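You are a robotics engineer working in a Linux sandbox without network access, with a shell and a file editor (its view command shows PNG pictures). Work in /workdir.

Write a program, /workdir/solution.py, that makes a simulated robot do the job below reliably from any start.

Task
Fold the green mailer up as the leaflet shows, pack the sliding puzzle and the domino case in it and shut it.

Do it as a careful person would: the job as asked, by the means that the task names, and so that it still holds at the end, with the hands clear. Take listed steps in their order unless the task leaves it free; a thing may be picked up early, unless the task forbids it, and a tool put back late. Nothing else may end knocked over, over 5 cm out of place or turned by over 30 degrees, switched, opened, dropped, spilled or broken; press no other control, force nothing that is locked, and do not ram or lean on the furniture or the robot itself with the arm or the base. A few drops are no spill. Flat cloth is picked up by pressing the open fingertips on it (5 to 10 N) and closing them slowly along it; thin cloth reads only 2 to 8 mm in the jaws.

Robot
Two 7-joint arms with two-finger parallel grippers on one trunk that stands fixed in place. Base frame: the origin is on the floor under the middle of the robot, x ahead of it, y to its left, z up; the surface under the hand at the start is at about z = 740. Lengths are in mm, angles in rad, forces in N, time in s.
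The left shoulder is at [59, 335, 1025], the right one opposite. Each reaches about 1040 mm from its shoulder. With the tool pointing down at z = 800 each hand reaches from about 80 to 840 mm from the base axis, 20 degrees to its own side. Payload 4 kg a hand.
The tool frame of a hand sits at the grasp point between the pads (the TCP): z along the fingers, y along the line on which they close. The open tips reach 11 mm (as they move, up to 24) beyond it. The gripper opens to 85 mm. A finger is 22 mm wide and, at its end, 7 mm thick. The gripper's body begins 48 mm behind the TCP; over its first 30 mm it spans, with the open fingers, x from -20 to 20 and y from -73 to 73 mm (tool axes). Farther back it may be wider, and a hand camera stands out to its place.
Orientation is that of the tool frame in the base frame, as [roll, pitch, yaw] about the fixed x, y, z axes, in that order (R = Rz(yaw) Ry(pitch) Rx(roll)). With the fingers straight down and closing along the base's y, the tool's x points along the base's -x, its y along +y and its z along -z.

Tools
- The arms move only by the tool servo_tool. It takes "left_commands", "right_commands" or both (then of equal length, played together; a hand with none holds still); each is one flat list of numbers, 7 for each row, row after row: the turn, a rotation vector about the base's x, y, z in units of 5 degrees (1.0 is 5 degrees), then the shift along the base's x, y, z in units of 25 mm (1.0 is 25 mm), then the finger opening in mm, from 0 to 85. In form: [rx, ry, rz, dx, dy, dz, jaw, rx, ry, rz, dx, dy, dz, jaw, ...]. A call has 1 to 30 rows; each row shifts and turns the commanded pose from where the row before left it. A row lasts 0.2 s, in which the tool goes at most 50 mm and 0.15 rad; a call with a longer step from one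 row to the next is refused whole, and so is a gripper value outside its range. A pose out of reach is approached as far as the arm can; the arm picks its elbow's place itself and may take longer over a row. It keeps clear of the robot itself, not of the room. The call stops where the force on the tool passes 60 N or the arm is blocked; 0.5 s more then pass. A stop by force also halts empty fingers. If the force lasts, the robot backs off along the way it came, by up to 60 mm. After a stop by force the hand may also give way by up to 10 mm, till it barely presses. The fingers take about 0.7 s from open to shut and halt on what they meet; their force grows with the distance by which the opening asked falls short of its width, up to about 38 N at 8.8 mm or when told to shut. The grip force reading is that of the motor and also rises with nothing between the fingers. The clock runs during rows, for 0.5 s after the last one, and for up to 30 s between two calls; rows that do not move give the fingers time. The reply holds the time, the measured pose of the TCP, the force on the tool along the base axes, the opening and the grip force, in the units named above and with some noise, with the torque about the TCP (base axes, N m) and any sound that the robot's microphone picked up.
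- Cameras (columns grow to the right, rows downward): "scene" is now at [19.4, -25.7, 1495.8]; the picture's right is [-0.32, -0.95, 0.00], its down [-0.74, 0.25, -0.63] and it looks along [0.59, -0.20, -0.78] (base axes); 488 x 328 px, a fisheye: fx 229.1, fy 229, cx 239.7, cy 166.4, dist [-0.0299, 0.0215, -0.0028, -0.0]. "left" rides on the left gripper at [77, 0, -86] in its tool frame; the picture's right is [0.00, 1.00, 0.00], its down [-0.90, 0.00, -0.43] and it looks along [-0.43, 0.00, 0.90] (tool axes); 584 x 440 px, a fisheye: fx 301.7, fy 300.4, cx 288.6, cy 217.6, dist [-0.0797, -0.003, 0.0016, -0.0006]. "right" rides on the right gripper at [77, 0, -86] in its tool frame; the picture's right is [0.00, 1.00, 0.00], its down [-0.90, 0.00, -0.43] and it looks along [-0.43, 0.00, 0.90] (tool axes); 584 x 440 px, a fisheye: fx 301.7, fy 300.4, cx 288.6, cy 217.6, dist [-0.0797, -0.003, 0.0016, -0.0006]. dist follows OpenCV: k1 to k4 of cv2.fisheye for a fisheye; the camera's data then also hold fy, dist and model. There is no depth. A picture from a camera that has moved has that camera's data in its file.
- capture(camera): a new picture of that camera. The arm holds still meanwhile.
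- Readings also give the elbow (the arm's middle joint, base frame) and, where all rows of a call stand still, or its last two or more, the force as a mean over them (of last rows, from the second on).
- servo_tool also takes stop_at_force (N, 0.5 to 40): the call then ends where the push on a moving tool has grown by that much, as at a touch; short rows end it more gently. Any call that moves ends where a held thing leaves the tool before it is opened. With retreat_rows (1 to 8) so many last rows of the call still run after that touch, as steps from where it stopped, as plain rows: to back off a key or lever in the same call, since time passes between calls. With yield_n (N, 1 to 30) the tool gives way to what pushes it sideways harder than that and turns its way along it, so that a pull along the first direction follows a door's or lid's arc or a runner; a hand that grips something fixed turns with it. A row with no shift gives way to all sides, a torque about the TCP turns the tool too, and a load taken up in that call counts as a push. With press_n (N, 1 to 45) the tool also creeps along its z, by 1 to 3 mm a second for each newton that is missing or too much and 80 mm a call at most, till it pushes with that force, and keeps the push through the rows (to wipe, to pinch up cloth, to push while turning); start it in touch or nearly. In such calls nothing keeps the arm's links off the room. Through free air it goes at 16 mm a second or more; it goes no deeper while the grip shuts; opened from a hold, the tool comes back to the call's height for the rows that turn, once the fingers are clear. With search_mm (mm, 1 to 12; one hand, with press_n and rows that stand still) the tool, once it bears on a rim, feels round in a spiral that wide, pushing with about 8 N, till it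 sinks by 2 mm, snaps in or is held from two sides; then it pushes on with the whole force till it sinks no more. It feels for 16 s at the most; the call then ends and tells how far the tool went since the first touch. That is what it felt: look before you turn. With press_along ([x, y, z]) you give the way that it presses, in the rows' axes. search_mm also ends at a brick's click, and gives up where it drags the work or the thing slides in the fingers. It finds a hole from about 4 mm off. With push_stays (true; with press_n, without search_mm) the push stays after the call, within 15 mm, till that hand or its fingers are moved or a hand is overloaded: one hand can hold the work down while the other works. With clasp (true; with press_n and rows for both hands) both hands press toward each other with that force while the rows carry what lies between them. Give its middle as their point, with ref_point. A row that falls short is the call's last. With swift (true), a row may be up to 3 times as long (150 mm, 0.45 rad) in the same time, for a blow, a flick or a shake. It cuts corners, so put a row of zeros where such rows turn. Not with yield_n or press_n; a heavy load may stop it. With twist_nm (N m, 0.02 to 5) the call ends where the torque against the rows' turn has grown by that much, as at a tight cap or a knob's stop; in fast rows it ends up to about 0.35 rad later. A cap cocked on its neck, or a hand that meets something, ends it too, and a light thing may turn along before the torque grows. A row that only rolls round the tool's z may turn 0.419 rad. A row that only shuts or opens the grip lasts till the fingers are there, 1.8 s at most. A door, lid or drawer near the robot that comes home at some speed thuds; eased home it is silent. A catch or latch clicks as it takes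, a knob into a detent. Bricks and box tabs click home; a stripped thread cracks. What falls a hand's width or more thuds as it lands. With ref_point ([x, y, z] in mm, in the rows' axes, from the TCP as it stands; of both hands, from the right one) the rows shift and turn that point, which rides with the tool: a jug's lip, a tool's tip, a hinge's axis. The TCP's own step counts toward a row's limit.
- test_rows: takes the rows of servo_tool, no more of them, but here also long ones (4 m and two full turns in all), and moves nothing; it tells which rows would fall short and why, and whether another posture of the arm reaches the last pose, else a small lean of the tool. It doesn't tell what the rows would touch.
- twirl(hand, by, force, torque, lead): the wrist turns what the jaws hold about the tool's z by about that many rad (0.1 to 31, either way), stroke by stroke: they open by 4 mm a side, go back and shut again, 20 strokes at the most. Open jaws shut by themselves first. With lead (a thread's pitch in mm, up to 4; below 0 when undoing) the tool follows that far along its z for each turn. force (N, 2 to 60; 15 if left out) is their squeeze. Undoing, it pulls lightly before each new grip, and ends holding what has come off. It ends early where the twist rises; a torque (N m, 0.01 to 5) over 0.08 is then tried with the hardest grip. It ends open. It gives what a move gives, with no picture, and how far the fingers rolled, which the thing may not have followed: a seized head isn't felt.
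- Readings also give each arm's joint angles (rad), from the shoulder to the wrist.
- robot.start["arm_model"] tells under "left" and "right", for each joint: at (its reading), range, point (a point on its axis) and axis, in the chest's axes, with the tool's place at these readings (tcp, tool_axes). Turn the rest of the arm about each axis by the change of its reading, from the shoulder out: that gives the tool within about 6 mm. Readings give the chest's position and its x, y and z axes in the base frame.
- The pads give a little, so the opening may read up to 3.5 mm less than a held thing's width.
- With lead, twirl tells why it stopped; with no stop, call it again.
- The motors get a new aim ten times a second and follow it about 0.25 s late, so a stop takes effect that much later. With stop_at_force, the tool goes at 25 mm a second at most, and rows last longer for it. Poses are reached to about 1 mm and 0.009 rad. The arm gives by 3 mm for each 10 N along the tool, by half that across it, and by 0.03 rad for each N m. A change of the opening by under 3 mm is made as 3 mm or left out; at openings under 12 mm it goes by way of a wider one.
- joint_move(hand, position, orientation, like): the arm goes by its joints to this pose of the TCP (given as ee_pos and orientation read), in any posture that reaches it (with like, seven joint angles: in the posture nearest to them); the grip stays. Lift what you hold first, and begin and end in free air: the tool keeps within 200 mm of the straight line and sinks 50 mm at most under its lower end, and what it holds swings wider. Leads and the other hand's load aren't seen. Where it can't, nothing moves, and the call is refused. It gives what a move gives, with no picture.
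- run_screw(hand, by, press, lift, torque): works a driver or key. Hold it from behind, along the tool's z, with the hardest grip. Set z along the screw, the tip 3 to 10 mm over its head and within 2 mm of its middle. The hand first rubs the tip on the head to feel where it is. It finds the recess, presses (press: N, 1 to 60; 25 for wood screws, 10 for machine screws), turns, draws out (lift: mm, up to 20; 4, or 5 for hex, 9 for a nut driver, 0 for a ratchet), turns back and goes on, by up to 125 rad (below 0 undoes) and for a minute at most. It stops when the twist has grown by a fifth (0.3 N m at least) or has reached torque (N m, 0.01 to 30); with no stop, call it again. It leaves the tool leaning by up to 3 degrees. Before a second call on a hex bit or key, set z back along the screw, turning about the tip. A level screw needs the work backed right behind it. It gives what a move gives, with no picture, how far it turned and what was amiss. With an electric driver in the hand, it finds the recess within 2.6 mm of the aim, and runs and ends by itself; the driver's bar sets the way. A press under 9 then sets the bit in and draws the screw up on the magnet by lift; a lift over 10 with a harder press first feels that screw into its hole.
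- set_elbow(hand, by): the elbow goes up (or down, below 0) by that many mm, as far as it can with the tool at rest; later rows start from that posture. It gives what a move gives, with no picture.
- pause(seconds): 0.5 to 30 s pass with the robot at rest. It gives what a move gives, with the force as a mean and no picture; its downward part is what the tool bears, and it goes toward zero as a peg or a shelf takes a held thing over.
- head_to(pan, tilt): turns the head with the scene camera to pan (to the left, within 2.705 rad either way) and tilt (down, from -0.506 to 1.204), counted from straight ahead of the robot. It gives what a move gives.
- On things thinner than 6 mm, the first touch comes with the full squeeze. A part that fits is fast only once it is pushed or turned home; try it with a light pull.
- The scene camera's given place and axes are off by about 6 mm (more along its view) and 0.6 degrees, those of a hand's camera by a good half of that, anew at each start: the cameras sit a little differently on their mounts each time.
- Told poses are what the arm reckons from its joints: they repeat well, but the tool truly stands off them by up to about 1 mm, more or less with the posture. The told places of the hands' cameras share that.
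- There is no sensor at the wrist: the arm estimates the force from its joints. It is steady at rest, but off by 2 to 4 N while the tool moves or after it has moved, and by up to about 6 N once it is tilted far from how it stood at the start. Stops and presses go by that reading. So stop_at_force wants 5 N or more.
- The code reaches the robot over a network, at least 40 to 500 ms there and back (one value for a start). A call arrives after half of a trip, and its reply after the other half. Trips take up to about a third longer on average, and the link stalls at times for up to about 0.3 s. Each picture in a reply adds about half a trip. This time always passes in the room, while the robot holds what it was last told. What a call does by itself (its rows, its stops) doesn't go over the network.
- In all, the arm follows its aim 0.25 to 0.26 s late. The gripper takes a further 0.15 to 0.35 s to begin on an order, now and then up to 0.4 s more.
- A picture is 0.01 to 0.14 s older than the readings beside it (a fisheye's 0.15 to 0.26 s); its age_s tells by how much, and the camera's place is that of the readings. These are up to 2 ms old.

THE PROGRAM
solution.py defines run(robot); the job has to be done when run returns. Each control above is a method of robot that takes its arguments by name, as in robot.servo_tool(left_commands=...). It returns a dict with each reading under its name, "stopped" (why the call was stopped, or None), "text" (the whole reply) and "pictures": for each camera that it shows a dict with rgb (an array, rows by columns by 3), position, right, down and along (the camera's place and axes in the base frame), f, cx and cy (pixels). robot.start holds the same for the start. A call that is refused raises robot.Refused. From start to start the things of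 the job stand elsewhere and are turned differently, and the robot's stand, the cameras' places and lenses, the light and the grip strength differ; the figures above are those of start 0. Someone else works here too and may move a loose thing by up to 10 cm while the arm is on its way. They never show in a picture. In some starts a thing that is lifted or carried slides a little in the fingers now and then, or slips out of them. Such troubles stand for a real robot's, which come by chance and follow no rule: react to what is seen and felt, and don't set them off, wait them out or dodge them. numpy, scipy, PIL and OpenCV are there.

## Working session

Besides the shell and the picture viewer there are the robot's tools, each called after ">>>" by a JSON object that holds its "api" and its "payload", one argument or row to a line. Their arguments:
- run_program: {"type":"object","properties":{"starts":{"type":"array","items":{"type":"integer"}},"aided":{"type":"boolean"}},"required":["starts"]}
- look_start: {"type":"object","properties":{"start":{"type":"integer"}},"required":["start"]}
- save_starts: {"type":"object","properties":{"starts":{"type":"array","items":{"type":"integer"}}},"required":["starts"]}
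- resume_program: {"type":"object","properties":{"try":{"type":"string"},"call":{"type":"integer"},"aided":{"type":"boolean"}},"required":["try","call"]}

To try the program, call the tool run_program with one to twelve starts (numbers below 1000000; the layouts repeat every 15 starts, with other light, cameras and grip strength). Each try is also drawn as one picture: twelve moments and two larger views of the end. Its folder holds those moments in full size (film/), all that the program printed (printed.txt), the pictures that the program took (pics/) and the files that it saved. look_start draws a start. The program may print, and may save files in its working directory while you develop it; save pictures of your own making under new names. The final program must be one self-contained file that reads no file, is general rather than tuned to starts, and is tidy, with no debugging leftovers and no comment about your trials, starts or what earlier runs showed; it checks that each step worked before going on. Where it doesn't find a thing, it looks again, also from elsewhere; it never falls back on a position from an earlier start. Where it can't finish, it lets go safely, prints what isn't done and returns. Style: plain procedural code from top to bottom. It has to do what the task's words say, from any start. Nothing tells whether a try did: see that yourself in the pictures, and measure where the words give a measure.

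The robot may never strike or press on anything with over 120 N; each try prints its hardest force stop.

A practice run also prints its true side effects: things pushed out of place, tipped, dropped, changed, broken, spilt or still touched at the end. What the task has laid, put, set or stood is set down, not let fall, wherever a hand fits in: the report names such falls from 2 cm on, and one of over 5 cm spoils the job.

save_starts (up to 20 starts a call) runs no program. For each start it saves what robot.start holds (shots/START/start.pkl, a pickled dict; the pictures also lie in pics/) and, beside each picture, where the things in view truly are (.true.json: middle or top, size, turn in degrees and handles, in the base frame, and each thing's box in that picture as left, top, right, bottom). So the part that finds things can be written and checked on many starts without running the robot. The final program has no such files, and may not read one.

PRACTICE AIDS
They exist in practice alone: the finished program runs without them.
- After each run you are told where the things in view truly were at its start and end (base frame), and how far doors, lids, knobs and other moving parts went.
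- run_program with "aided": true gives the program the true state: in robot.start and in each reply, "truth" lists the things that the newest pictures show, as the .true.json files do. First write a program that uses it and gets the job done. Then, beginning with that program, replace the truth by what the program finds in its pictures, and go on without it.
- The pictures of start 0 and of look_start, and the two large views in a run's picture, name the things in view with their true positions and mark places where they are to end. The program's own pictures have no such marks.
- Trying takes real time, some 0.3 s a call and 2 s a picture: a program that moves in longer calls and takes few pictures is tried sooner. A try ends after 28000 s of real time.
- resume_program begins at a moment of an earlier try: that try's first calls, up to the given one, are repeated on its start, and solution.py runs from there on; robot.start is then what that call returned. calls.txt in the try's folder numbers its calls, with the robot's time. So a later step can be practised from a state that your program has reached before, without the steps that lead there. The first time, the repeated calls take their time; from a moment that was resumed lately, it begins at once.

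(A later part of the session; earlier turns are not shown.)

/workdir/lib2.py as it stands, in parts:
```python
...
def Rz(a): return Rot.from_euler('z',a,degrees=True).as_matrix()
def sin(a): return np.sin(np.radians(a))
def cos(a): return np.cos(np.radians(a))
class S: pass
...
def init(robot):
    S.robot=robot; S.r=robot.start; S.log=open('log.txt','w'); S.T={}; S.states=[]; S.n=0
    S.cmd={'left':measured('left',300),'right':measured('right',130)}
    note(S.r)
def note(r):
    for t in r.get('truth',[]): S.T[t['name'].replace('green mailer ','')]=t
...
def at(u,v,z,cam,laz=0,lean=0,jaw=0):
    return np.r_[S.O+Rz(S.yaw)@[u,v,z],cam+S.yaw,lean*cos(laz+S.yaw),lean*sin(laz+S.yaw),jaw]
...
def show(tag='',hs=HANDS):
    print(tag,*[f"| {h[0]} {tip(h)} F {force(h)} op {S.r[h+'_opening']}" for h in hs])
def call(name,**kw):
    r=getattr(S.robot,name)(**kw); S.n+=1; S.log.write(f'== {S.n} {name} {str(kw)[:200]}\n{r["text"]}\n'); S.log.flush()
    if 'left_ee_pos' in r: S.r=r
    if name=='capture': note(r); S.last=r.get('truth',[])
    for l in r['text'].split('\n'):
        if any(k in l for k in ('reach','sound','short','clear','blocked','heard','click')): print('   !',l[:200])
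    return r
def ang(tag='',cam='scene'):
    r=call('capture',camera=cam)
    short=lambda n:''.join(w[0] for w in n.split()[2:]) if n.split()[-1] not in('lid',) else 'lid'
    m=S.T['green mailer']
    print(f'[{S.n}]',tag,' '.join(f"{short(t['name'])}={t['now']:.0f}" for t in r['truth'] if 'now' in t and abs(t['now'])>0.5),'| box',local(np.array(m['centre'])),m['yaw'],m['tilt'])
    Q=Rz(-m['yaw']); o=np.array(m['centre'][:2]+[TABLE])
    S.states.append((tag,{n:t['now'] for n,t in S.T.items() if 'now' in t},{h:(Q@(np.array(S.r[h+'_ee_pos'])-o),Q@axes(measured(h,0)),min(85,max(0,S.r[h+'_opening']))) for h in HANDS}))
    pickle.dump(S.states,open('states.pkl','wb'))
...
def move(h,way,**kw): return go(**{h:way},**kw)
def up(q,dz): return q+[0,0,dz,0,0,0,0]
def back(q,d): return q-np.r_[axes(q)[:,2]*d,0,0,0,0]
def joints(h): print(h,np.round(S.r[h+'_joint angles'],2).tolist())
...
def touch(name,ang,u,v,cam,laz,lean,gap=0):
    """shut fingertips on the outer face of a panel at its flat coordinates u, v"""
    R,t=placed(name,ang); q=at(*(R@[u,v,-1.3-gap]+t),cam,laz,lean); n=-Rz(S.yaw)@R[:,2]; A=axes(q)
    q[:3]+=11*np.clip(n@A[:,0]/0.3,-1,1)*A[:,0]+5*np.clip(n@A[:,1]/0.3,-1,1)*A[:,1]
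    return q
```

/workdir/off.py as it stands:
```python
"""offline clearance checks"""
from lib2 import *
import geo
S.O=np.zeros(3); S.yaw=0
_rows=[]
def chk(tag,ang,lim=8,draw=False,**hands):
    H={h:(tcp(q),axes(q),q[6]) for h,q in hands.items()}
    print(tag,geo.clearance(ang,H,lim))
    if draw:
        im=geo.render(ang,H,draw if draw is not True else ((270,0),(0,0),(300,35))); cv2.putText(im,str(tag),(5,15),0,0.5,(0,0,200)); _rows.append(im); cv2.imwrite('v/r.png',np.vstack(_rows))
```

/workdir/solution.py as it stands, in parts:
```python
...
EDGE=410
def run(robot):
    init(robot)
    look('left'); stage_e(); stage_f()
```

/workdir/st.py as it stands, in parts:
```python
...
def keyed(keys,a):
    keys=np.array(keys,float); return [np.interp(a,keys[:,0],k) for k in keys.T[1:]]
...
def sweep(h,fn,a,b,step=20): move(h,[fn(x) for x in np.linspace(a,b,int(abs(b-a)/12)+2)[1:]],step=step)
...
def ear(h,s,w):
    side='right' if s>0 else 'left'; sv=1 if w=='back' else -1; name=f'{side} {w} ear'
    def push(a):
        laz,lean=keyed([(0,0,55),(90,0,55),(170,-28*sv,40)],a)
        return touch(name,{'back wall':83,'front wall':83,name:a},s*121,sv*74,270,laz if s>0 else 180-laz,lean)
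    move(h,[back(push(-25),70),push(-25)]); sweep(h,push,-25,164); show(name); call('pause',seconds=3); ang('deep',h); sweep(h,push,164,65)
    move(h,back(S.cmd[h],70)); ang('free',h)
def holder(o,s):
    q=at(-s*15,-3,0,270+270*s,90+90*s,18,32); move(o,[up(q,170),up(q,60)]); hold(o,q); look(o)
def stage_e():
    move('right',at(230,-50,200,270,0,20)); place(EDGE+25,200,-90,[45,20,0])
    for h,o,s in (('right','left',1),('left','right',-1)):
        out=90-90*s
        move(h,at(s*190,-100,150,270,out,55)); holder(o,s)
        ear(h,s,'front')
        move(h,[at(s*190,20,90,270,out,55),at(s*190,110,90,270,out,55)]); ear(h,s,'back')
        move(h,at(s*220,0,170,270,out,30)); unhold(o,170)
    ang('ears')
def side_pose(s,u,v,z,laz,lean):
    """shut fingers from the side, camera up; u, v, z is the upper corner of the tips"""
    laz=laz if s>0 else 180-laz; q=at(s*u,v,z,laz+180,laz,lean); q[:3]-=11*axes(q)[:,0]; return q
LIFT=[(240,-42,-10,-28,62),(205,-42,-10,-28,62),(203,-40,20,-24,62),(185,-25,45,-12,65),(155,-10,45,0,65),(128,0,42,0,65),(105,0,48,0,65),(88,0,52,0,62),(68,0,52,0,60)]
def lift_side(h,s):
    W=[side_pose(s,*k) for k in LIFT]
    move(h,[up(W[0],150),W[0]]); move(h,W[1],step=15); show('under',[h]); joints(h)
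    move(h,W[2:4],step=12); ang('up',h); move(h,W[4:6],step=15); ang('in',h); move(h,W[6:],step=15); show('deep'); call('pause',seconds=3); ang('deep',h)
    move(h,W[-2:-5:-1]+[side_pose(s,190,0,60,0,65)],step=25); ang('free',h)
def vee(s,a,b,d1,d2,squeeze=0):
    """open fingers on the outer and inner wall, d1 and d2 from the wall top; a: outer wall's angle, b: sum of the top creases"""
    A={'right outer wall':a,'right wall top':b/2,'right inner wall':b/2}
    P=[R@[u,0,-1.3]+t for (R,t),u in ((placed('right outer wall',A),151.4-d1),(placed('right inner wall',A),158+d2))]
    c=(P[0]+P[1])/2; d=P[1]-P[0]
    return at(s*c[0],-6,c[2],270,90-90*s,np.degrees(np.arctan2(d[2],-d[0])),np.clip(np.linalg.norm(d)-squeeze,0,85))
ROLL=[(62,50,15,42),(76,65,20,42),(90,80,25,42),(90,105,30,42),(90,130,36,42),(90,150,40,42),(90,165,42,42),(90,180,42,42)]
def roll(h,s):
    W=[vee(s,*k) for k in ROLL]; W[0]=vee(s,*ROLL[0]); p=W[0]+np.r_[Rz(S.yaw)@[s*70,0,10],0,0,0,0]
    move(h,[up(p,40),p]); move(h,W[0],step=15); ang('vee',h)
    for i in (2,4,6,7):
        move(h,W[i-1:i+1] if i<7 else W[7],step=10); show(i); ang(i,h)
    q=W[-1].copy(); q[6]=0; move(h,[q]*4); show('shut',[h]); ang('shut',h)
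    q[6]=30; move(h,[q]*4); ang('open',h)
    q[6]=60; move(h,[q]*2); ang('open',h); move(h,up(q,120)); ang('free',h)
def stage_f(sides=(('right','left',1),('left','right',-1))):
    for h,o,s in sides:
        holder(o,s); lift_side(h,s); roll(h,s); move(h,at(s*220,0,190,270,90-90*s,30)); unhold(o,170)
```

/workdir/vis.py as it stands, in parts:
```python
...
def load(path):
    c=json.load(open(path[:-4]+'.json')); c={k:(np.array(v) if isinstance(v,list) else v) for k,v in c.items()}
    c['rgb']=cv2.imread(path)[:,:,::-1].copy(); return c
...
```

>>> {"api": "resume_program", "payload": {
  "try": "026_start4",
  "call": 72,
  "aided": true
}}

```text
start 4: the program ran to its end; ended at 356 s after 82 calls; force stops 0; side effects: order box is still touched; picture: runs/028_start4/film.png
truly, at the start (base frame, mm): green mailer middle [556.0, 120.0, 741.0], turned -83.0 degrees; sliding puzzle middle [480.0, -189.0, 754.0], turned -114.0 degrees; green mailer inside top [560.0, 120.0, 743.0], turned -83.0 degrees; domino case middle [573.0, -239.0, 754.0], turned -121.0 degrees; order board middle [529.0, -215.0, 742.0], turned -118.0 degrees; green mailer left outer wall middle [542.0, 239.0, 741.0], turned to -0.0 degrees (shut 90.0, open 0.0); green mailer left front ear middle [459.0, 218.0, 741.0], turned to -0.0 degrees (shut 90.0, open 0.0); green mailer front wall middle [471.0, 109.0, 741.0], turned to 0.0 degrees (shut 90.0, open 0.0); green mailer left wall top middle [537.0, 274.0, 741.0], turned to 0.0 degrees (shut 90.0, open 0.0); green mailer left back ear middle [627.0, 238.0, 741.0], turned to 0.0 degrees (shut 90.0, open 0.0); green mailer left inner wall middle [533.0, 308.0, 741.0], turned to 0.0 degrees (shut 90.0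, open 0.0); green mailer back wall middle [642.0, 131.0, 741.0], turned to -0.0 degrees (shut 90.0, open 0.0); green mailer right inner wall middle [580.0, -68.0, 741.0], turned to 0.0 degrees (shut 90.0, open 0.0); green mailer right wall top middle [575.0, -34.0, 741.0], turned to 0.0 degrees (shut 90.0, open 0.0); green mailer right front ear middle [486.0, 1.0, 741.0], turned to -0.0 degrees (shut 90.0, open 0.0); green mailer right outer wall middle [571.0, 1.0, 741.0], turned to -0.0 degrees (shut 90.0, open 0.0)
truly, at the end (base frame, mm): green mailer middle [439.0, 195.0, 741.0], turned -87.0 degrees; sliding puzzle middle [480.0, -189.0, 754.0], turned -114.0 degrees; green mailer inside top [443.0, 196.0, 743.0], turned -87.0 degrees; domino case middle [573.0, -239.0, 754.0], turned -121.0 degrees; green mailer front wall middle [376.0, 192.0, 772.0], turned to 74.7 degrees (shut 90.0, open 0.0); green mailer left front ear middle [394.0, 277.0, 777.0], turned to 91.5 degrees (shut 90.0, open 0.0); green mailer back wall middle [497.0, 199.0, 773.0], turned to 82.0 degrees (shut 90.0, open 0.0); green mailer left outer wall middle [431.0, 315.0, 742.0], turned to 0.0 degrees (shut 90.0, open 0.0); green mailer left back ear middle [500.0, 307.0, 770.0], turned to -22.2 degrees (shut 90.0, open 0.0); green mailer right front ear middle [404.0, 110.0, 777.0], turned to 93.0 degrees (shut 90.0, open 0.0); green mailer right back ear middle [478.0, 113.0, 775.0], turned to 91.4 degrees (shut 90.0, open 0.0); green mailer lid middle [510.0, 200.0, 856.0], turned to -1.4 degrees (shut 90.0, open 0.0); green mailer left wall top middle [429.0, 350.0, 742.0], turned to 0.0 degrees (shut 90.0, open 0.0); green mailer left lid wing middle [504.0, 300.0, 856.0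], turned to 1.3 degrees (shut 90.0, open 0.0); green mailer right outer wall middle [446.0, 76.0, 742.0], turned to 0.0 degrees (shut 90.0, open 0.0); green mailer left inner wall middle [427.0, 384.0, 742.0], turned to -0.0 degrees (shut 90.0, open 0.0)
truly, parts that move: green mailer left outer wall turns from 90 (shut) to 0 (open) degrees: -0 at the start, -0 to 0.3 on the way, 0 at the end; green mailer left front ear turns from 90 (shut) to 0 (open) degrees: -0 at the start, -13.1 to 159.2 on the way, 91.5 at the end; green mailer front wall turns from 90 (shut) to 0 (open) degrees: 0 at the start, 0 to 87.2 on the way, 74.7 at the end; green mailer left wall top turns from 90 (shut) to 0 (open) degrees: 0 at the start, 0 to 0 on the way, 0 at the end; green mailer left back ear turns from 90 (shut) to 0 (open) degrees: 0 at the start, -38.7 to 0 on the way, -22.2 at the end; green mailer left inner wall turns from 90 (shut) to 0 (open) degrees: 0 at the start, 0 to 0 on the way, -0 at the end; green mailer back wall turns from 90 (shut) to 0 (open) degrees: -0 at the start, -0 to 86.4 on the way, 82 at the end; green mailer right inner wall turns from 90 (shut) to 0 (open) degrees: 0 at the start, 0 to 0 on the way, -0 at the end
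pose [487. 202. 740.] -65.2
pose [512. 214. 740.] -87.7
hold left 1 f0 [-0.3 -1.7  3.4] e [-1.4  1.   0.7] cmd-q [-0.7  1.1 -5.9] tip-q [ 0.   0.9 -0. ]
pose [438. 200. 740.] -87.7
hold left 1 f0 [-0.3  1.4  1.2] e [-2.6  0.1  2.2] cmd-q [-0.9 -0.5 -9. ] tip-q [-0.3  0.7 -0.2]
right front ear | l [-15.9  -2.8   5.5] F [-0.6 -0.7 21.1] op 32.0 | r [ 51.9 -35.9  18.3] F [ 3.1 -0.1  0. ] op 0.0
[29] deep rfe=160 fw=77 bw=78 rbe=-13 lfe=-13 lbe=-11 | box [0. 0. 1.] -88.0 0
[32] free fw=77 bw=78 rfe=93 lfe=-13 lbe=-11 rbe=-13 llw=1 | box [0. 0. 1.] -88.0 0
right back ear | l [-16.7  -2.8   5.3] F [-2.3 -0.9 21.5] op 32.0 | r [51.1 35.3 18.3] F [ 5.4 -2.1 -0.8] op 0.0
[37] deep rbe=157 fw=77 rfe=93 bw=72 lfe=-13 lbe=-11 | box [-1. -1.  1.] -87.0 0
[40] free fw=77 bw=72 rbe=92 lfe=-13 lbe=-11 rfe=93 | box [-1. -1.  1.] -87.0 0
   ! stopped in row 3 (left hand): the held thing left the tool; the commanded pose is now the measured one
hold right 3 f0 [ 0.5 -2.7 -1.3] e [-1.1 -0.3 -1.8] cmd-q [ -4.7  -3.4 -15.8] tip-q [ 0.4 -0.9 -0.4]
left front ear | l [-51.5 -35.7  18.8] F [-1.6  1.3  2.2] op 0.0 | r [20.1 -2.2  5.4] F [ 8.  -0.4 18.1] op 31.6
[59] deep lfe=159 fw=75 rfe=93 bw=72 rbe=91 lbe=-11 | box [4.1 1.8 1. ] -86.0 0
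[62] free fw=75 rfe=93 bw=72 rbe=91 lfe=92 lbe=-11 | box [4.1 1.8 1. ] -86.0 0
left back ear | l [-51.   34.   18.6] F [-1.1  0.5 -1. ] op 0.0 | r [20.6 -3.1  5.3] F [ 9.1 -1.7 19. ] op 31.6
[67] deep lbe=-22 fw=75 lfe=92 bw=82 rfe=93 rbe=91 llw=1 lid=-1 | box [5.1 1.7 1. ] -87.0 0
[70] free fw=75 bw=82 rfe=93 rbe=91 lbe=-22 llw=1 lfe=92 lid=-1 | box [5.1 1.7 1. ] -87.0 0
[74] ears lid=-1 llw=1 rfe=93 bw=82 rbe=91 fw=75 lfe=92 lbe=-22 | box [6.  0.7 1. ] -87.0 0
hold left 1 f0 [0.5 0.2 2.4] e [-1.   0.  -0.6] cmd-q [-0.9  0.7 -9. ] tip-q [-0.8  0.5 -0.3]
   ! right hand out of reach, approached as far as the arm can: row 25 (row 25: joint 4 at its end (1 is at the shoulder); short by 6.0 mm and 0.052 rad)
right [-0.74, 1.46, -1.44, 2.53, -0.58, -0.68, 1.92]
```

```bash
cd /workdir && python3 - <<'E'
s=open('lib2.py').read()
s=s.replace("""    if name=='capture': note(r); S.last=r.get('truth',[])
""","""    if name=='capture': note(r); S.last=r.get('truth',[])
    S.saved[S.n]=({h:q.tolist() for h,q in S.cmd.items()},S.O.tolist(),S.yaw); pickle.dump(S.saved,open('saved.pkl','wb'))
""")
s=s.replace("    note(S.r)\n","""    note(S.r); S.saved={}; S.O=np.zeros(3); S.yaw=0
    if RESUME:
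        S.n,(cmd,O,S.yaw)=RESUME; S.O=np.array(O); S.cmd={h:np.array(q) for h,q in cmd.items()}
""")
open('lib2.py','w').write(s)
s=open('st.py').read()
s=s.replace("move(h,[back(push(-25),70),push(-25)]); sweep","p=push(-25)+np.r_[Rz(S.yaw)@[0,16*sv,0],0,0,0,0]; move(h,[back(p,70),p,push(-25)]); sweep")
s=s.replace("at(s*190,110,90,270,out,55)","at(s*190,105,80,270,out,55)")
a=s.index('def lift_side'); b=s.index('def vee')
s=s[:a]+'''def lift_left():
    h,s='left',-1; W=[side_pose(s,*k) for k in LIFT]
    move(h,[up(W[0],120),W[0]]); move(h,W[1],step=15); show('under',[h]); joints(h)
    move(h,W[2:4],step=12); ang('up',h); move(h,W[4:6],step=15); ang('in',h); move(h,W[6:],step=15); show('deep'); call('pause',seconds=3); ang('deep',h)
    move(h,W[-2:-5:-1]+[side_pose(s,190,0,60,0,65)],step=25); ang('free',h)
def lift_right():
    h,name='right','right outer wall'
    def push(a):
        r,v,laz,lean=keyed([(15,48,-44,300,50),(40,48,-40,320,55),(70,50,-22,345,55),(110,52,-10,350,55)],a)
        return touch(name,{name:a},88.2+r,v,270,laz,lean)
    q=push(-20); p=q+np.r_[Rz(S.yaw)@[0,-35,0],0,0,0,0]
    move(h,[up(p,120),p,q],step=30); show('under',[h]); joints(h)
    sweep(h,push,-20,40); ang(40,h); sweep(h,push,40,112); show('deep'); call('pause',seconds=3); ang('deep',h); sweep(h,push,112,50)
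    move(h,back(S.cmd[h],70)); ang('free',h)
'''+s[b:]
s=s.replace("p=W[0]+np.r_[Rz(S.yaw)@[s*70,0,10],0,0,0,0]\n    move(h,[up(p,40),p])","p=W[0]+np.r_[Rz(S.yaw)@[s*50,0,20],0,0,0,0]\n    move(h,p)")
s=s.replace("holder(o,s); lift_side(h,s);","holder(o,s); (lift_right if s>0 else lift_left)();")
open('st.py','w').write(s)
E
cat > mk.sh <<'E'
#!/bin/bash
# mk.sh "body" [run call]
cat lib2.py st.py > solution.py
R=None
if [ -n "$2" ]; then R=$(python3 -c "
import pickle,glob
d=pickle.load(open(glob.glob('runs/$2*')[0]+'/saved.pkl','rb')); n=$3; print((n,d[n]))"); fi
printf 'EDGE=%s\nRESUME=%s\ndef run(robot):\n    init(robot)\n    %s\n' "${EDGE:-410}" "$R" "$1" >> solution.py
python3 -m py_compile solution.py
E
./mk.sh "S.n=72; look('left'); stage_e(); stage_f()"
```

```text
(no output)
```

>>> {"api": "resume_program", "payload": {
  "try": "026_start4",
  "call": 72,
  "aided": true
}}

```text
start 4: the program ran to its end; ended at 374 s after 91 calls; force stops 0; side effects: order box is still touched; picture: runs/029_start4/film.png
truly, at the start (base frame, mm): green mailer middle [556.0, 120.0, 741.0], turned -83.0 degrees; sliding puzzle middle [480.0, -189.0, 754.0], turned -114.0 degrees; green mailer inside top [560.0, 120.0, 743.0], turned -83.0 degrees; domino case middle [573.0, -239.0, 754.0], turned -121.0 degrees; order board middle [529.0, -215.0, 742.0], turned -118.0 degrees; green mailer left outer wall middle [542.0, 239.0, 741.0], turned to -0.0 degrees (shut 90.0, open 0.0); green mailer left front ear middle [459.0, 218.0, 741.0], turned to -0.0 degrees (shut 90.0, open 0.0); green mailer front wall middle [471.0, 109.0, 741.0], turned to 0.0 degrees (shut 90.0, open 0.0); green mailer left wall top middle [537.0, 274.0, 741.0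], turned to 0.0 degrees (shut 90.0, open 0.0); green mailer left back ear middle [627.0, 238.0, 741.0], turned to 0.0 degrees (shut 90.0, open 0.0); green mailer left inner wall middle [533.0, 308.0, 741.0], turned to 0.0 degrees (shut 90.0, open 0.0); green mailer back wall middle [642.0, 131.0, 741.0], turned to -0.0 degrees (shut 90.0, open 0.0); green mailer right inner wall middle [580.0, -68.0, 741.0], turned to 0.0 degrees (shut 90.0, open 0.0); green mailer right wall top middle [575.0, -34.0, 741.0], turned to 0.0 degrees (shut 90.0, open 0.0); green mailer right front ear middle [486.0, 1.0, 741.0], turned to -0.0 degrees (shut 90.0, open 0.0); green mailer right outer wall middle [571.0, 1.0, 741.0], turned to -0.0 degrees (shut 90.0, open 0.0)
truly, at the end (base frame, mm): green mailer middle [458.0, 213.0, 741.0], turned -74.0 degrees; sliding puzzle middle [480.0, -189.0, 754.0], turned -114.0 degrees; green mailer inside top [462.0, 215.0, 743.0], turned -74.0 degrees; domino case middle [573.0, -239.0, 754.0], turned -121.0 degrees; green mailer front wall middle [396.0, 195.0, 771.0], turned to 70.5 degrees (shut 90.0, open 0.0); green mailer left front ear middle [394.0, 282.0, 778.0], turned to 92.8 degrees (shut 90.0, open 0.0); green mailer back wall middle [523.0, 233.0, 770.0], turned to 65.1 degrees (shut 90.0, open 0.0); green mailer left back ear middle [478.0, 307.0, 779.0], turned to 92.4 degrees (shut 90.0, open 0.0); green mailer left outer wall middle [424.0, 329.0, 742.0], turned to 0.0 degrees (shut 90.0, open 0.0); green mailer right front ear middle [441.0, 122.0, 778.0], turned to 93.4 degrees (shut 90.0, open 0.0); green mailer right back ear middle [525.0, 145.0, 779.0], turned to 91.5 degrees (shut 90.0, open 0.0); green mailer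 right outer wall middle [488.0, 113.0, 768.0], turned to 58.0 degrees (shut 90.0, open 0.0); green mailer right inner wall middle [498.0, 77.0, 827.0], turned to 0.0 degrees (shut 90.0, open 0.0); green mailer right wall top middle [493.0, 95.0, 798.0], turned to 0.1 degrees (shut 90.0, open 0.0); green mailer left wall top middle [414.0, 362.0, 742.0], turned to 0.0 degrees (shut 90.0, open 0.0); green mailer lid middle [557.0, 243.0, 847.0], turned to -0.0 degrees (shut 90.0, open 0.0)
truly, parts that move: green mailer left outer wall turns from 90 (shut) to 0 (open) degrees: -0 at the start, -0 to 0.3 on the way, 0 at the end; green mailer left front ear turns from 90 (shut) to 0 (open) degrees: -0 at the start, -13.1 to 161.3 on the way, 92.8 at the end; green mailer front wall turns from 90 (shut) to 0 (open) degrees: 0 at the start, 0 to 87.2 on the way, 70.5 at the end; green mailer left wall top turns from 90 (shut) to 0 (open) degrees: 0 at the start, 0 to 0 on the way, 0 at the end; green mailer left back ear turns from 90 (shut) to 0 (open) degrees: 0 at the start, -11.3 to 160.3 on the way, 92.4 at the end; green mailer left inner wall turns from 90 (shut) to 0 (open) degrees: 0 at the start, 0 to 0 on the way, -0 at the end; green mailer back wall turns from 90 (shut) to 0 (open) degrees: -0 at the start, -0 to 83.8 on the way, 65.1 at the end; green mailer right inner wall turns from 90 (shut) to 0 (open) degrees: 0 at the start, 0 to 0 on the way, 0 at the end
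pose [487. 202. 740.] -65.2
pose [512. 213. 740.] -87.7
hold left 1 f0 [-0.4 -1.8  3.4] e [0.2 0.3 0. ] cmd-q [-0.9  1.3 -5.9] tip-q [ 0.7  0.9 -0. ]
pose [437. 202. 740.] -87.7
hold left 1 f0 [-1.2  0.2  2.2] e [-1.8  1.4  1.2] cmd-q [ 0.2  0.5 -9. ] tip-q [ 0.7  2.6 -0.2]
right front ear | l [-17.5  -2.2   5.8] F [-0.3 -2.6 23.4] op 32.3 | r [ 51.6 -35.8  17.9] F [ 2.6  0.8 -0.1] op 0.0
[101] deep rfe=160 fw=76 bw=79 rbe=-13 lfe=-13 lbe=-11 | box [0. 0. 1.] -88.0 0
[104] free fw=76 bw=79 lfe=-13 rfe=93 lbe=-11 rbe=-13 llw=1 | box [0. 0. 1.] -88.0 0
right back ear | l [-17.8  -2.1   5.5] F [ 0.2 -2.5 22.8] op 32.3 | r [51.5 34.9 18.9] F [ 3.6 -2.1 -2.2] op 0.0
[109] deep rbe=158 fw=76 rfe=93 bw=72 lfe=-13 lbe=-11 | box [0. 0. 1.] -88.0 0
[112] free fw=76 bw=72 rbe=92 lfe=-13 lbe=-11 rfe=93 | box [0. 1. 1.] -88.0 0
   ! stopped in row 3 (left hand): the held thing left the tool; the commanded pose is now the measured one
hold right 3 f0 [-1.3 -1.6 -0.8] e [-1.7 -0.9  1.1] cmd-q [ -2.1  -5.3 -15.8] tip-q [ 1.5 -1.1 -0.1]
left front ear | l [-51.5 -35.6  18.9] F [-0.7  0.5  1. ] op 0.0 | r [17.1 -2.7  5.9] F [ 1.6 -2.9 19.6] op 32.0
[131] deep lfe=161 fw=77 rfe=93 bw=72 rbe=92 lbe=-11 | box [0. 0. 1.] -88.0 0
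[134] free fw=77 rfe=93 bw=72 rbe=92 lfe=93 lbe=-11 | box [0. 0. 1.] -88.0 0
left back ear | l [-50.7  35.7  18.1] F [-1.9  0.4  0.6] op 0.0 | r [17.1 -2.7  5.9] F [ 2.3 -3.  20.5] op 32.0
[139] deep lbe=160 fw=77 lfe=93 rfe=93 bw=75 rbe=92 llw=1 | box [0. 0. 1.] -88.0 0
[142] free fw=77 rfe=93 bw=75 rbe=92 llw=1 lbe=93 lfe=93 | box [0. 0. 1.] -88.0 0
   ! stopped in row 5 (right hand): the held thing left the tool; the commanded pose is now the measured one
[147] ears llw=1 rfe=93 rbe=92 fw=77 bw=75 lfe=93 lbe=93 | box [ 2.  -0.1  1. ] -88.0 0
hold left 1 f0 [0.1 0.3 2. ] e [-1.7 -0.4 -1.2] cmd-q [-1.1  0.2 -9. ] tip-q [ 1.   1.1 -0.1]
under | r [132.6 -51.6 -23.9] F [ 4.7 -1.3  0.2] op 0.0
right [1.48, 1.1, 0.44, 2.36, -0.28, -0.94, 2.02]
[158] 40 fw=77 rfe=93 lfe=93 bw=75 lbe=93 row=42 rbe=91 | box [-0.8  4.   1. ] -85.0 0
deep | l [-22.6   3.1   5.5] F [-5.6  3.8 15. ] op 32.6 | r [79.4 -6.1 45.5] F [14.6 -6.8 -1.4] op 0.0
[161] deep rfe=148 fw=65 row=107 lfe=93 bw=64 lbe=92 rbe=147 | box [-12.2  20.5   1. ] -74.0 0
   ! right hand out of reach, approached as far as the arm can: row 2 (row 2: joint 4 at its end (1 is at the shoulder); short by 29.0 mm and 0.0 rad)
right [0.64, 0.89, 0.03, 2.53, 0.4, -1.22, 2.23]
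```

```bash
cd /workdir && python3 - <<'E'
s=open('st.py').read()
s=s.replace("sweep(h,push,40,112); show('deep'); call('pause',seconds=3); ang('deep',h); sweep(h,push,112,50)\n    move(h,back(S.cmd[h],70)); ang('free',h)","sweep(h,push,40,90); show('deep'); call('pause',seconds=3); ang('deep',h)\n    move(h,[push(70),at(160,-15,45,270,355,60)],step=20); ang('free',h)")
s=s.replace("(88,0,52,0,62),(68,0,52,0,60)]","(89,0,52,0,62)]")
s=s.replace("ROLL=[(62,50,15,42),(76,65,20,42)","ROLL=[(52,55,10,42),(72,68,18,42)")
open('st.py','w').write(s)
E
cat > v/t.py <<'E'
from off import *
exec(open('st.py').read())
A={'front wall':77,'back wall':75,'right front ear':92,'right back ear':92,'left front ear':92,'left back ear':92}
for i,k in enumerate(ROLL[:3]):
    a,b=k[:2]; B=dict(A,**{'right outer wall':a,'right wall top':b/2,'right inner wall':b/2}); q=vee(1,*k); print(q); chk(k,B,right=q)
E
python3 v/t.py; ./mk.sh "stage_f()" 029 147
```

```text
[119.6  -6.   70.3 270.   85.2   0.   55.9]
(52, 55, 10, 42) r.pad-riw:0 r.pad-row:0
[ 89.   -6.   69.8 270.   60.9   0.   59.3]
(72, 68, 18, 42) r.pad-riw:-0 r.pad-row:0
[ 66.2  -6.   58.8 270.   39.6   0.   60.6]
(90, 80, 25, 42) r.pad-riw:0 r.pad-row:0
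```

>>> {"api": "resume_program", "payload": {
  "try": "029_start4",
  "call": 147,
  "aided": true
}}

```text
start 4: the program ran to its end; ended at 411 s after 40 calls; force stops 0; side effects: none; picture: runs/030_start4/film.png
truly, at the start (base frame, mm): green mailer middle [556.0, 120.0, 741.0], turned -83.0 degrees; sliding puzzle middle [480.0, -189.0, 754.0], turned -114.0 degrees; green mailer inside top [560.0, 120.0, 743.0], turned -83.0 degrees; domino case middle [573.0, -239.0, 754.0], turned -121.0 degrees; order board middle [529.0, -215.0, 742.0], turned -118.0 degrees; green mailer left outer wall middle [542.0, 239.0, 741.0], turned to -0.0 degrees (shut 90.0, open 0.0); green mailer left front ear middle [459.0, 218.0, 741.0], turned to -0.0 degrees (shut 90.0, open 0.0); green mailer front wall middle [471.0, 109.0, 741.0], turned to 0.0 degrees (shut 90.0, open 0.0); green mailer left wall top middle [537.0, 274.0, 741.0], turned to 0.0 degrees (shut 90.0, open 0.0); green mailer left back ear middle [627.0, 238.0, 741.0], turned to 0.0 degrees (shut 90.0, open 0.0); green mailer left inner wall middle [533.0, 308.0, 741.0], turned to 0.0 degrees (shut 90.0, open 0.0); green mailer back wall middle [642.0, 131.0, 741.0], turned to -0.0 degrees (shut 90.0, open 0.0); green mailer right inner wall middle [580.0, -68.0, 741.0], turned to 0.0 degrees (shut 90.0, open 0.0); green mailer right wall top middle [575.0, -34.0, 741.0], turned to 0.0 degrees (shut 90.0, open 0.0); green mailer right front ear middle [486.0, 1.0, 741.0], turned to -0.0 degrees (shut 90.0, open 0.0); green mailer right outer wall middle [571.0, 1.0, 741.0], turned to -0.0 degrees (shut 90.0, open 0.0)
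truly, at the end (base frame, mm): green mailer middle [443.0, 202.0, 741.0], turned -84.0 degrees; sliding puzzle middle [480.0, -189.0, 754.0], turned -114.0 degrees; green mailer inside top [447.0, 203.0, 743.0], turned -84.0 degrees; domino case middle [573.0, -239.0, 754.0], turned -121.0 degrees; green mailer tuck flap middle [554.0, 214.0, 930.0], turned to -0.0 degrees (shut 90.0, open 0.0); green mailer right inner wall middle [456.0, 78.0, 827.0], turned to 48.4 degrees (shut 90.0, open 0.0); green mailer right lid wing middle [541.0, 112.0, 853.0], turned to 0.1 degrees (shut 90.0, open 0.0); green mailer lid middle [531.0, 211.0, 853.0], turned to -0.0 degrees (shut 90.0, open 0.0); green mailer right wall top middle [456.0, 74.0, 794.0], turned to 0.4 degrees (shut 90.0, open 0.0); green mailer left lid wing middle [520.0, 311.0, 853.0], turned to 1.3 degrees (shut 90.0, open 0.0); green mailer right front ear middle [413.0, 115.0, 777.0], turned to 93.4 degrees (shut 90.0, open 0.0); green mailer right back ear middle [492.0, 123.0, 777.0], turned to 91.4 degrees (shut 90.0, open 0.0); green mailer right outer wall middle [454.0, 95.0, 767.0], turned to 52.2 degrees (shut 90.0, open 0.0); green mailer left back ear middle [475.0, 290.0, 777.0], turned to 92.5 degrees (shut 90.0, open 0.0); green mailer left front ear middle [396.0, 282.0, 777.0], turned to 92.9 degrees (shut 90.0, open 0.0); green mailer back wall middle [507.0, 209.0, 772.0], turned to 73.3 degrees (shut 90.0, open 0.0)
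truly, parts that move: green mailer left outer wall turns from 90 (shut) to 0 (open) degrees: -0 at the start, -0 to 0.8 on the way, 0.8 at the end; green mailer left front ear turns from 90 (shut) to 0 (open) degrees: -0 at the start, -13.1 to 161.3 on the way, 92.9 at the end; green mailer front wall turns from 90 (shut) to 0 (open) degrees: 0 at the start, 0 to 87.2 on the way, 75.8 at the end; green mailer left wall top turns from 90 (shut) to 0 (open) degrees: 0 at the start, 0 to 0 on the way, 0 at the end; green mailer left back ear turns from 90 (shut) to 0 (open) degrees: 0 at the start, -11.3 to 160.3 on the way, 92.5 at the end; green mailer left inner wall turns from 90 (shut) to 0 (open) degrees: 0 at the start, 0 to 0 on the way, -0 at the end; green mailer back wall turns from 90 (shut) to 0 (open) degrees: -0 at the start, -0 to 83.8 on the way, 73.3 at the end; green mailer right inner wall turns from 90 (shut) to 0 (open) degrees: 0 at the start, -2.4 to 94 on the way, 48.4 at the end
hold left 1 f0 [-1.   0.4  2.1] e [-1.8 -0.1 -1.1] cmd-q [-0.3 -0.3 -9. ] tip-q [ 1.2  1.2 -0.3]
under | r [131.3 -52.  -23.2] F [4.7 0.3 2.5] op 0.0
right [1.5, 1.1, 0.45, 2.36, -0.28, -0.93, 2.01]
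[158] 40 fw=77 rfe=93 lfe=93 bw=75 lbe=93 row=48 rbe=91 | box [0.1 3.  1. ] -86.0 0
deep | l [-17.8   1.5   5.6] F [ 1.1  0.1 20.1] op 32.6 | r [ 93.8 -11.8  50. ] F [ 7.  -3.  -1.3] op 0.0
[161] deep rwt=-1 rfe=93 row=91 riw=-1 fw=77 lfe=93 bw=75 lbe=92 rbe=93 | box [-0.8  6.   1. ] -84.0 0
[163] free fw=77 lfe=93 bw=75 lbe=92 row=49 rfe=93 rbe=92 | box [-0.8  6.   1. ] -84.0 0
[166] vee riw=-2 rwt=-3 row=54 fw=77 lfe=93 bw=75 rfe=93 lbe=92 rbe=92 | box [-0.8  6.   1. ] -84.0 0
2 | l [-17.8   1.3   5.6] F [ 0.8  0.4 19.7] op 32.6 | r [ 64.9 -10.2  70.6] F [ 7.9 -7.9 18. ] op 65.3
[168] 2 riw=1 rwt=-1 rfe=125 row=96 fw=76 lfe=93 bw=74 lbe=92 rbe=118 | box [-0.8  6.   1. ] -84.0 0
4 | l [-17.9   1.3   5.6] F [ 0.9  0.8 19.3] op 32.6 | r [ 65.1 -10.3  61.3] F [  7.7 -11.9  34.2] op 61.9
[170] 4 riw=29 rwt=4 rfe=94 row=91 fw=76 lfe=93 bw=73 lbe=92 rbe=94 | box [-0.8  6.   1. ] -84.0 0
6 | l [-17.9   1.4   5.6] F [ 0.8  0.7 19.1] op 32.6 | r [78.8 -8.8 43.9] F [ 8.7 -8.1 22.7] op 63.9
[172] 6 rfe=93 riw=69 rwt=3 row=75 fw=76 rbe=92 lfe=93 bw=73 lbe=92 | box [-0.8  6.   1. ] -84.0 0
7 | l [-17.9   1.4   5.6] F [ 0.5  0.3 19.9] op 32.6 | r [82.5 -8.8 39.5] F [10.1 -6.5 17.8] op 64.3
[174] 7 rfe=93 riw=72 rwt=9 row=74 rbe=92 fw=76 lfe=93 bw=73 lbe=92 | box [-0.8  6.   1. ] -84.0 0
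shut | r [83.  -8.6 39.4] F [ 9.6 -6.3 16.6] op 64.9
[176] shut rfe=93 riw=72 rwt=9 row=74 rbe=92 fw=76 lfe=93 bw=73 lbe=92 | box [-0.8  6.   1. ] -84.0 0
[178] open rfe=93 riw=73 rwt=9 row=72 rbe=92 fw=76 lfe=93 bw=73 lbe=92 | box [-0.8  6.   1. ] -84.0 0
[180] open rfe=93 row=70 riw=94 rbe=92 fw=76 lfe=93 bw=73 lbe=92 | box [-0.8  6.   1. ] -84.0 0
   ! stopped in row 3 (right hand): the held thing left the tool; the commanded pose is now the measured one
[183] free fw=76 lfe=93 bw=73 lbe=92 riw=48 low=1 rfe=93 rbe=91 row=52 | box [-0.8  5.   1. ] -84.0 0
   ! right hand out of reach, approached as far as the arm can: row 25 (row 25: joint 7 at its end (1 is at the shoulder); short by 2.0 mm and 0.052 rad)
right [1.41, 1.14, 1.69, 1.53, 1.62, -1.76, -3.06]
```

```bash
cd /workdir && python3 - <<'E'
s=open('st.py').read()
a=s.index('def vee'); b=s.index('def stage_f')
s=s[:a]+'''def vee(s,u,z,lean,jaw):
    """u, z: tip of the inner (upper) pad"""
    return at(s*(u+jaw/2*cos(lean)),-4,z-jaw/2*sin(lean),270,90-90*s,lean,jaw)
ROLL=[(185,78,76,20),(150,84,76,32),(122,90,74,46),(92,96,66,58),(62,93,52,64),(44,76,38,62),(40,56,26,56),(48,38,17,44),(62,27,10,29),(72,23,5,18),(80.3,23,0,9.2)]
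def roll(h,s):
    W=[vee(s,*k) for k in ROLL]
    move(h,W[0])
    for i in (2,4,6,8,10):
        move(h,W[i-1:i+1],step=10); show(i,[h]); ang(i,h)
    q=W[-1].copy(); q[6]=0; move(h,[q]*4); show('shut',[h]); ang('shut',h)
    q[6]=30; move(h,[q]*4); ang('open',h)
    q[6]=60; move(h,[q]*2); ang('open',h); move(h,up(q,120)); ang('free',h)
'''+s[b:]
open('st.py','w').write(s)
E
./mk.sh "look('right'); roll('right',1)" 030 163
```

```text
(no output)
```

>>> {"api": "resume_program", "payload": {
  "try": "030_start4",
  "call": 163,
  "aided": true
}}

```text
start 4: the program ran to its end; ended at 396 s after 20 calls; force stops 0; side effects: order box is still touched; picture: runs/031_start4/film.png
truly, at the start (base frame, mm): green mailer middle [556.0, 120.0, 741.0], turned -83.0 degrees; sliding puzzle middle [480.0, -189.0, 754.0], turned -114.0 degrees; green mailer inside top [560.0, 120.0, 743.0], turned -83.0 degrees; domino case middle [573.0, -239.0, 754.0], turned -121.0 degrees; order board middle [529.0, -215.0, 742.0], turned -118.0 degrees; green mailer left outer wall middle [542.0, 239.0, 741.0], turned to -0.0 degrees (shut 90.0, open 0.0); green mailer left front ear middle [459.0, 218.0, 741.0], turned to -0.0 degrees (shut 90.0, open 0.0); green mailer front wall middle [471.0, 109.0, 741.0], turned to 0.0 degrees (shut 90.0, open 0.0); green mailer left wall top middle [537.0, 274.0, 741.0], turned to 0.0 degrees (shut 90.0, open 0.0); green mailer left back ear middle [627.0, 238.0, 741.0], turned to 0.0 degrees (shut 90.0, open 0.0); green mailer left inner wall middle [533.0, 308.0, 741.0], turned to 0.0 degrees (shut 90.0, open 0.0); green mailer back wall middle [642.0, 131.0, 741.0], turned to -0.0 degrees (shut 90.0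, open 0.0); green mailer right inner wall middle [580.0, -68.0, 741.0], turned to 0.0 degrees (shut 90.0, open 0.0); green mailer right wall top middle [575.0, -34.0, 741.0], turned to 0.0 degrees (shut 90.0, open 0.0); green mailer right front ear middle [486.0, 1.0, 741.0], turned to -0.0 degrees (shut 90.0, open 0.0); green mailer right outer wall middle [571.0, 1.0, 741.0], turned to -0.0 degrees (shut 90.0, open 0.0)
truly, at the end (base frame, mm): green mailer middle [444.0, 202.0, 741.0], turned -84.0 degrees; sliding puzzle middle [480.0, -189.0, 754.0], turned -114.0 degrees; green mailer inside top [448.0, 202.0, 743.0], turned -84.0 degrees; domino case middle [573.0, -239.0, 754.0], turned -121.0 degrees; green mailer front wall middle [382.0, 195.0, 772.0], turned to 75.8 degrees (shut 90.0, open 0.0); green mailer left front ear middle [397.0, 281.0, 777.0], turned to 92.9 degrees (shut 90.0, open 0.0); green mailer back wall middle [506.0, 208.0, 772.0], turned to 75.5 degrees (shut 90.0, open 0.0); green mailer left back ear middle [474.0, 289.0, 777.0], turned to 92.5 degrees (shut 90.0, open 0.0); green mailer right inner wall middle [454.0, 103.0, 815.0], turned to 64.0 degrees (shut 90.0, open 0.0); green mailer left outer wall middle [431.0, 321.0, 742.0], turned to 0.0 degrees (shut 90.0, open 0.0); green mailer right lid wing middle [537.0, 111.0, 854.0], turned to 0.1 degrees (shut 90.0, open 0.0); green mailer right wall top middle [457.0, 77.0, 796.0], turned to 32.4 degrees (shut 90.0, open 0.0); green mailer right front ear middle [414.0, 112.0, 777.0], turned to 87.5 degrees (shut 90.0, open 0.0); green mailer right back ear middle [491.0, 120.0, 777.0], turned to 87.0 degrees (shut 90.0, open 0.0); green mailer lid middle [527.0, 211.0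, 854.0], turned to -0.0 degrees (shut 90.0, open 0.0); green mailer right outer wall middle [455.0, 95.0, 767.0], turned to 53.7 degrees (shut 90.0, open 0.0)
truly, parts that move: green mailer left outer wall turns from 90 (shut) to 0 (open) degrees: -0 at the start, -0 to -0 on the way, 0 at the end; green mailer left front ear turns from 90 (shut) to 0 (open) degrees: -0 at the start, -0 to 93 on the way, 92.9 at the end; green mailer front wall turns from 90 (shut) to 0 (open) degrees: 0 at the start, 0 to 77.4 on the way, 75.8 at the end; green mailer left wall top turns from 90 (shut) to 0 (open) degrees: 0 at the start, 0 to 0 on the way, 0 at the end; green mailer left back ear turns from 90 (shut) to 0 (open) degrees: 0 at the start, 0 to 92.6 on the way, 92.5 at the end; green mailer left inner wall turns from 90 (shut) to 0 (open) degrees: 0 at the start, 0 to 0 on the way, -0 at the end; green mailer back wall turns from 90 (shut) to 0 (open) degrees: -0 at the start, -0 to 75.5 on the way, 75.5 at the end; green mailer right inner wall turns from 90 (shut) to 0 (open) degrees: 0 at the start, -1.1 to 113 on the way, 64 at the end
2 | r [127.8  -3.8  68.8] F [ 4.1 -2.8 -1.8] op 46.2
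[167] 2 riw=1 rwt=1 fw=77 row=72 lfe=93 bw=75 lbe=92 rfe=93 rbe=92 | box [0. 0. 1.] -84.0 0
4 | r [82.2 -3.5 68.9] F [ 6.1 -1.9  0.2] op 62.9
[169] 4 rwt=21 riw=12 row=95 rfe=116 fw=77 rbe=110 lfe=93 bw=75 lbe=92 | box [0. 0. 1.] -84.0 0
6 | r [63.9 -3.7 47.3] F [5.2 0.1 2.4] op 56.1
[171] 6 rwt=65 riw=30 row=95 rfe=118 rbe=114 fw=77 lfe=93 bw=75 lbe=92 | box [0. 0. 1.] -84.0 0
8 | r [73.4 -3.3 32.3] F [ 5.3 -1.3 10.4] op 30.3
[173] 8 rwt=47 riw=99 row=92 rfe=98 rbe=98 fw=75 lfe=93 bw=74 lbe=92 | box [0. 0. 1.] -84.0 0
10 | r [77.7 -3.4 31.1] F [-1.6  0.1  6.6] op 23.5
[175] 10 rwt=46 riw=112 row=90 rfe=89 rbe=89 fw=75 lfe=93 bw=74 lbe=92 | box [0. 0. 1.] -84.0 0
shut | r [79.3 -3.4 31.2] F [-0.8  0.1  7.4] op 22.4
[177] shut rwt=45 riw=113 row=90 rfe=89 rbe=89 fw=75 lfe=93 bw=75 lbe=92 | box [0. 0. 1.] -84.0 0
[179] open riw=110 rwt=44 row=89 rfe=89 rbe=89 fw=76 lfe=93 bw=75 lbe=92 | box [0. 0. 1.] -84.0 0
[181] open row=89 riw=104 rwt=44 rfe=89 rbe=89 fw=76 lfe=93 bw=76 lbe=92 | box [0. 0. 1.] -84.0 0
[183] free fw=76 lfe=93 bw=76 lbe=92 riw=64 rwt=32 rfe=88 rbe=87 row=54 | box [0. 0. 1.] -84.0 0
```

```bash
cd /workdir && ls runs/031_start4/pics/*.png && python3 - <<'E'
import cv2,glob,numpy as np
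f=sorted(glob.glob('runs/031_start4/pics/*.png'))
ims=[cv2.resize(cv2.imread(f[i])[100:400,120:460],None,fx=1.5,fy=1.5,interpolation=cv2.INTER_CUBIC) for i in (2,3,4,6)]
cv2.imwrite('v/a.png',np.vstack([np.hstack(ims[:2]),np.hstack(ims[2:])]))
E
grep -A14 "== 176" runs/031_start4/log.txt | cut -c1-300
```

```text
runs/031_start4/pics/202_right.png
runs/031_start4/pics/203_right.png
runs/031_start4/pics/206_right.png
runs/031_start4/pics/208_right.png
runs/031_start4/pics/210_right.png
runs/031_start4/pics/212_right.png
runs/031_start4/pics/214_right.png
runs/031_start4/pics/216_right.png
runs/031_start4/pics/218_right.png
runs/031_start4/pics/221_right.png
runs/031_start4/pics/223_right.png
== 176 servo_tool {'right_commands': [0.0, 0.0, 0.0, 0.0, 0.0, -0.010907861708978998, 0.0, 0.0, 0.0, 0.0, 0.0, 0.0, 0.0, 0.0, 0.0, 0.0, 0.0, 0.0, 0.0, 0.0, 0.0, 0.0, 0.0, 0.0, 0.0, 0.0, 0.0, 0.0]}
t: 387.4
left_ee_pos: [438.0, 226.0, 767.8]
left_orientation: [3.13, 0.313, 1.609]
left_ft_force: [0.1, -1.1, 20.1]
left_mean force: [0.06, -1.08, 20.16]
left_wrist_torque: [0.15, -0.13, 0.24]
left_opening: 32.6
left_finger_force: 3.4
left_joint angles: [-0.241, 0.707, -0.365, 2.105, -0.236, 0.337, -1.428]
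left_elbow: [322.0, 400.0, 1345.9]
right_ee_pos: [449.3, 122.5, 795.2]
right_orientation: [3.128, 0.004, -3.032]
right_ft_force: [0.0, 0.8, 7.4]
right_mean force: [0.02, 0.81, 7.34]
```

View /workdir/v/a.png

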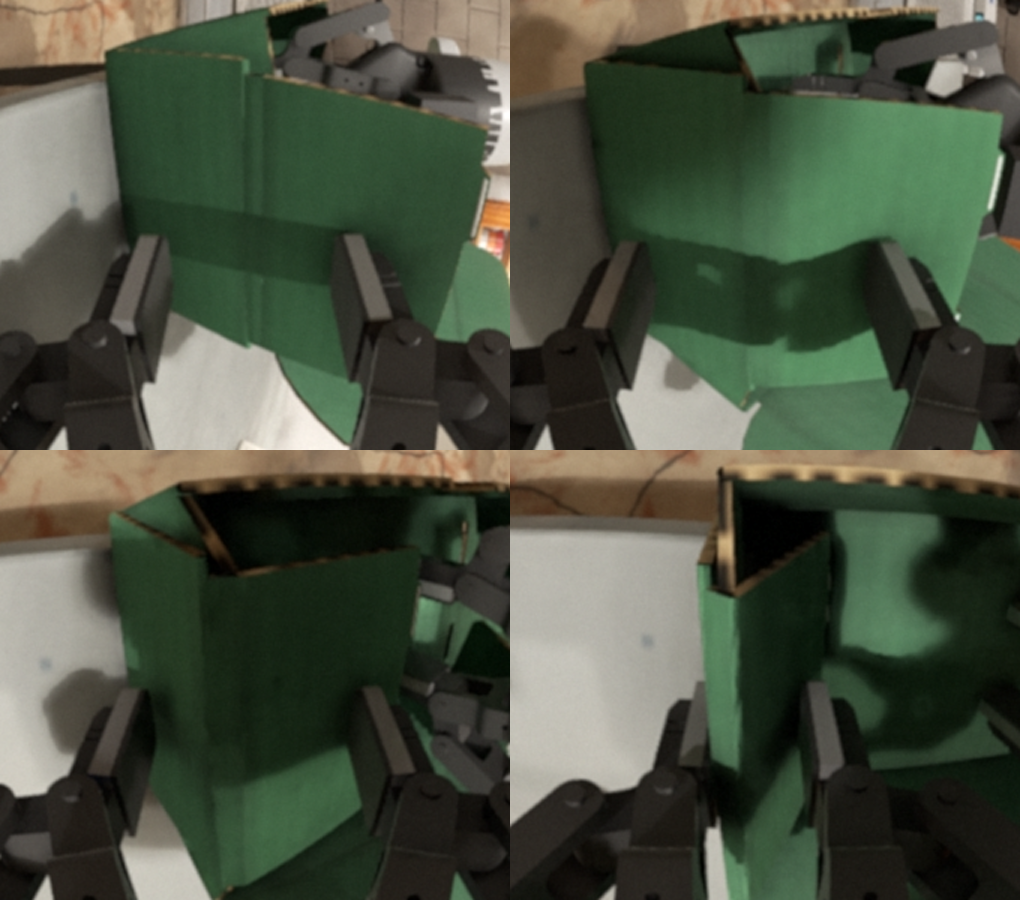

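```bash
cd /workdir && awk '/^== 17[0-8] /{print substr($0,1,30)} /right_(opening|finger_force|wrist_torque|ft_force)/{if(p)printf "%s  ",$0} /^== 170/{p=1} /^== 179/{p=0}' runs/031_start4/log.txt; echo; cat runs/031_start4/pics/216_right.json | head -c 600; echo; python3 - <<'E'
import json,glob
t=json.load(open(sorted(glob.glob('shots/4/pics/*scene*.true.json'))[0]))
for x in (t if isinstance(t,list) else t['things']):
    if any(k in x['name'] for k in('right front ear','right wall top','right inner','right outer')): print(x)
E
```

```text
== 170 servo_tool {'right_comm
right_ft_force: [0.7, -5.2, 2.4]  right_wrist_torque: [0.5, 0.01, 0.24]  right_opening: 56.1  right_finger_force: 1.0  == 171 capture {'camera': 'rig
== 172 servo_tool {'right_comm
right_ft_force: [-0.7, -5.4, 10.4]  right_wrist_torque: [0.62, 0.13, 0.06]  right_opening: 30.3  right_finger_force: 6.1  == 173 capture {'camera': 'rig
== 174 servo_tool {'right_comm
right_ft_force: [-0.1, 1.6, 6.6]  right_wrist_torque: [0.75, 0.45, -0.03]  right_opening: 23.5  right_finger_force: 35.4  == 175 capture {'camera': 'rig
== 176 servo_tool {'right_comm
right_ft_force: [0.0, 0.8, 7.4]  right_wrist_torque: [0.64, 0.28, -0.02]  right_opening: 22.4  right_finger_force: 33.6  == 177 capture {'camera': 'rig
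== 178 servo_tool {'right_comm
right_ft_force: [0.4, 1.9, 7.4]  right_wrist_torque: [0.49, 0.11, 0.06]  right_opening: 30.9  right_finger_force: 3.2  
{"position": [372.2, 114.2, 881.4], "right": [-0.1108, 0.9937, 0.0162], "down": [0.8956, 0.0928, 0.435], "along": [0.4308, 0.0626, -0.9003], "f": 301.7, "cx": 288.6, "cy": 217.6, "fy": 300.4, "dist": [-0.0797, -0.003, 0.0016, -0.0006], "model": "fisheye", "age_s": 0.199}
{'name': 'green mailer right inner wall', 'centre': [580.0, -68.0, 741.0], 'handles': [[582.0, -91.0, 741.0]], 'moves': 'turns', 'axis': [-0.99, -0.12, 0.0], 'pivot': [576.0, -37.0, 741.0], 'now': 0.0, 'shut_open': [90.0, 0.0], 'box': [312, 204, 329, 229]}
{'name': 'green mailer right wall top', 'centre': [575.0, -34.0, 741.0], 'moves': 'turns', 'axis': [-0.99, -0.12, 0.0], 'pivot': [575.0, -30.0, 741.0], 'now': 0.0, 'shut_open': [90.0, 0.0]}
{'name': 'green mailer right front ear', 'centre': [486.0, 1.0, 741.0], 'handles': [[492.0, -16.0, 741.0]], 'moves': 'turns', 'axis': [-0.99, -0.12, 0.0], 'pivot': [481.0, 25.0, 741.0], 'now': -0.0, 'shut_open': [90.0, 0.0], 'box': [292, 223, 306, 238]}
{'name': 'green mailer right outer wall', 'centre': [571.0, 1.0, 741.0], 'moves': 'turns', 'axis': [-0.99, -0.12, 0.0], 'pivot': [567.0, 32.0, 741.0], 'now': -0.0, 'shut_open': [90.0, 0.0], 'box': [295, 200, 313, 227]}
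```

```bash
cd /workdir && python3 - <<'E'
import cv2,glob,numpy as np
f=sorted(glob.glob('runs/031_start4/pics/*.png'))
ims=[cv2.resize(cv2.imread(f[i])[95:265,220:400],None,fx=3,fy=3,interpolation=cv2.INTER_CUBIC) for i in (5,7)]
ims=[np.clip(255*(i/255.)**0.6,0,255).astype(np.uint8) for i in ims]
cv2.imwrite('v/a.png',np.hstack(ims))
E
```

```text
(no output)
```

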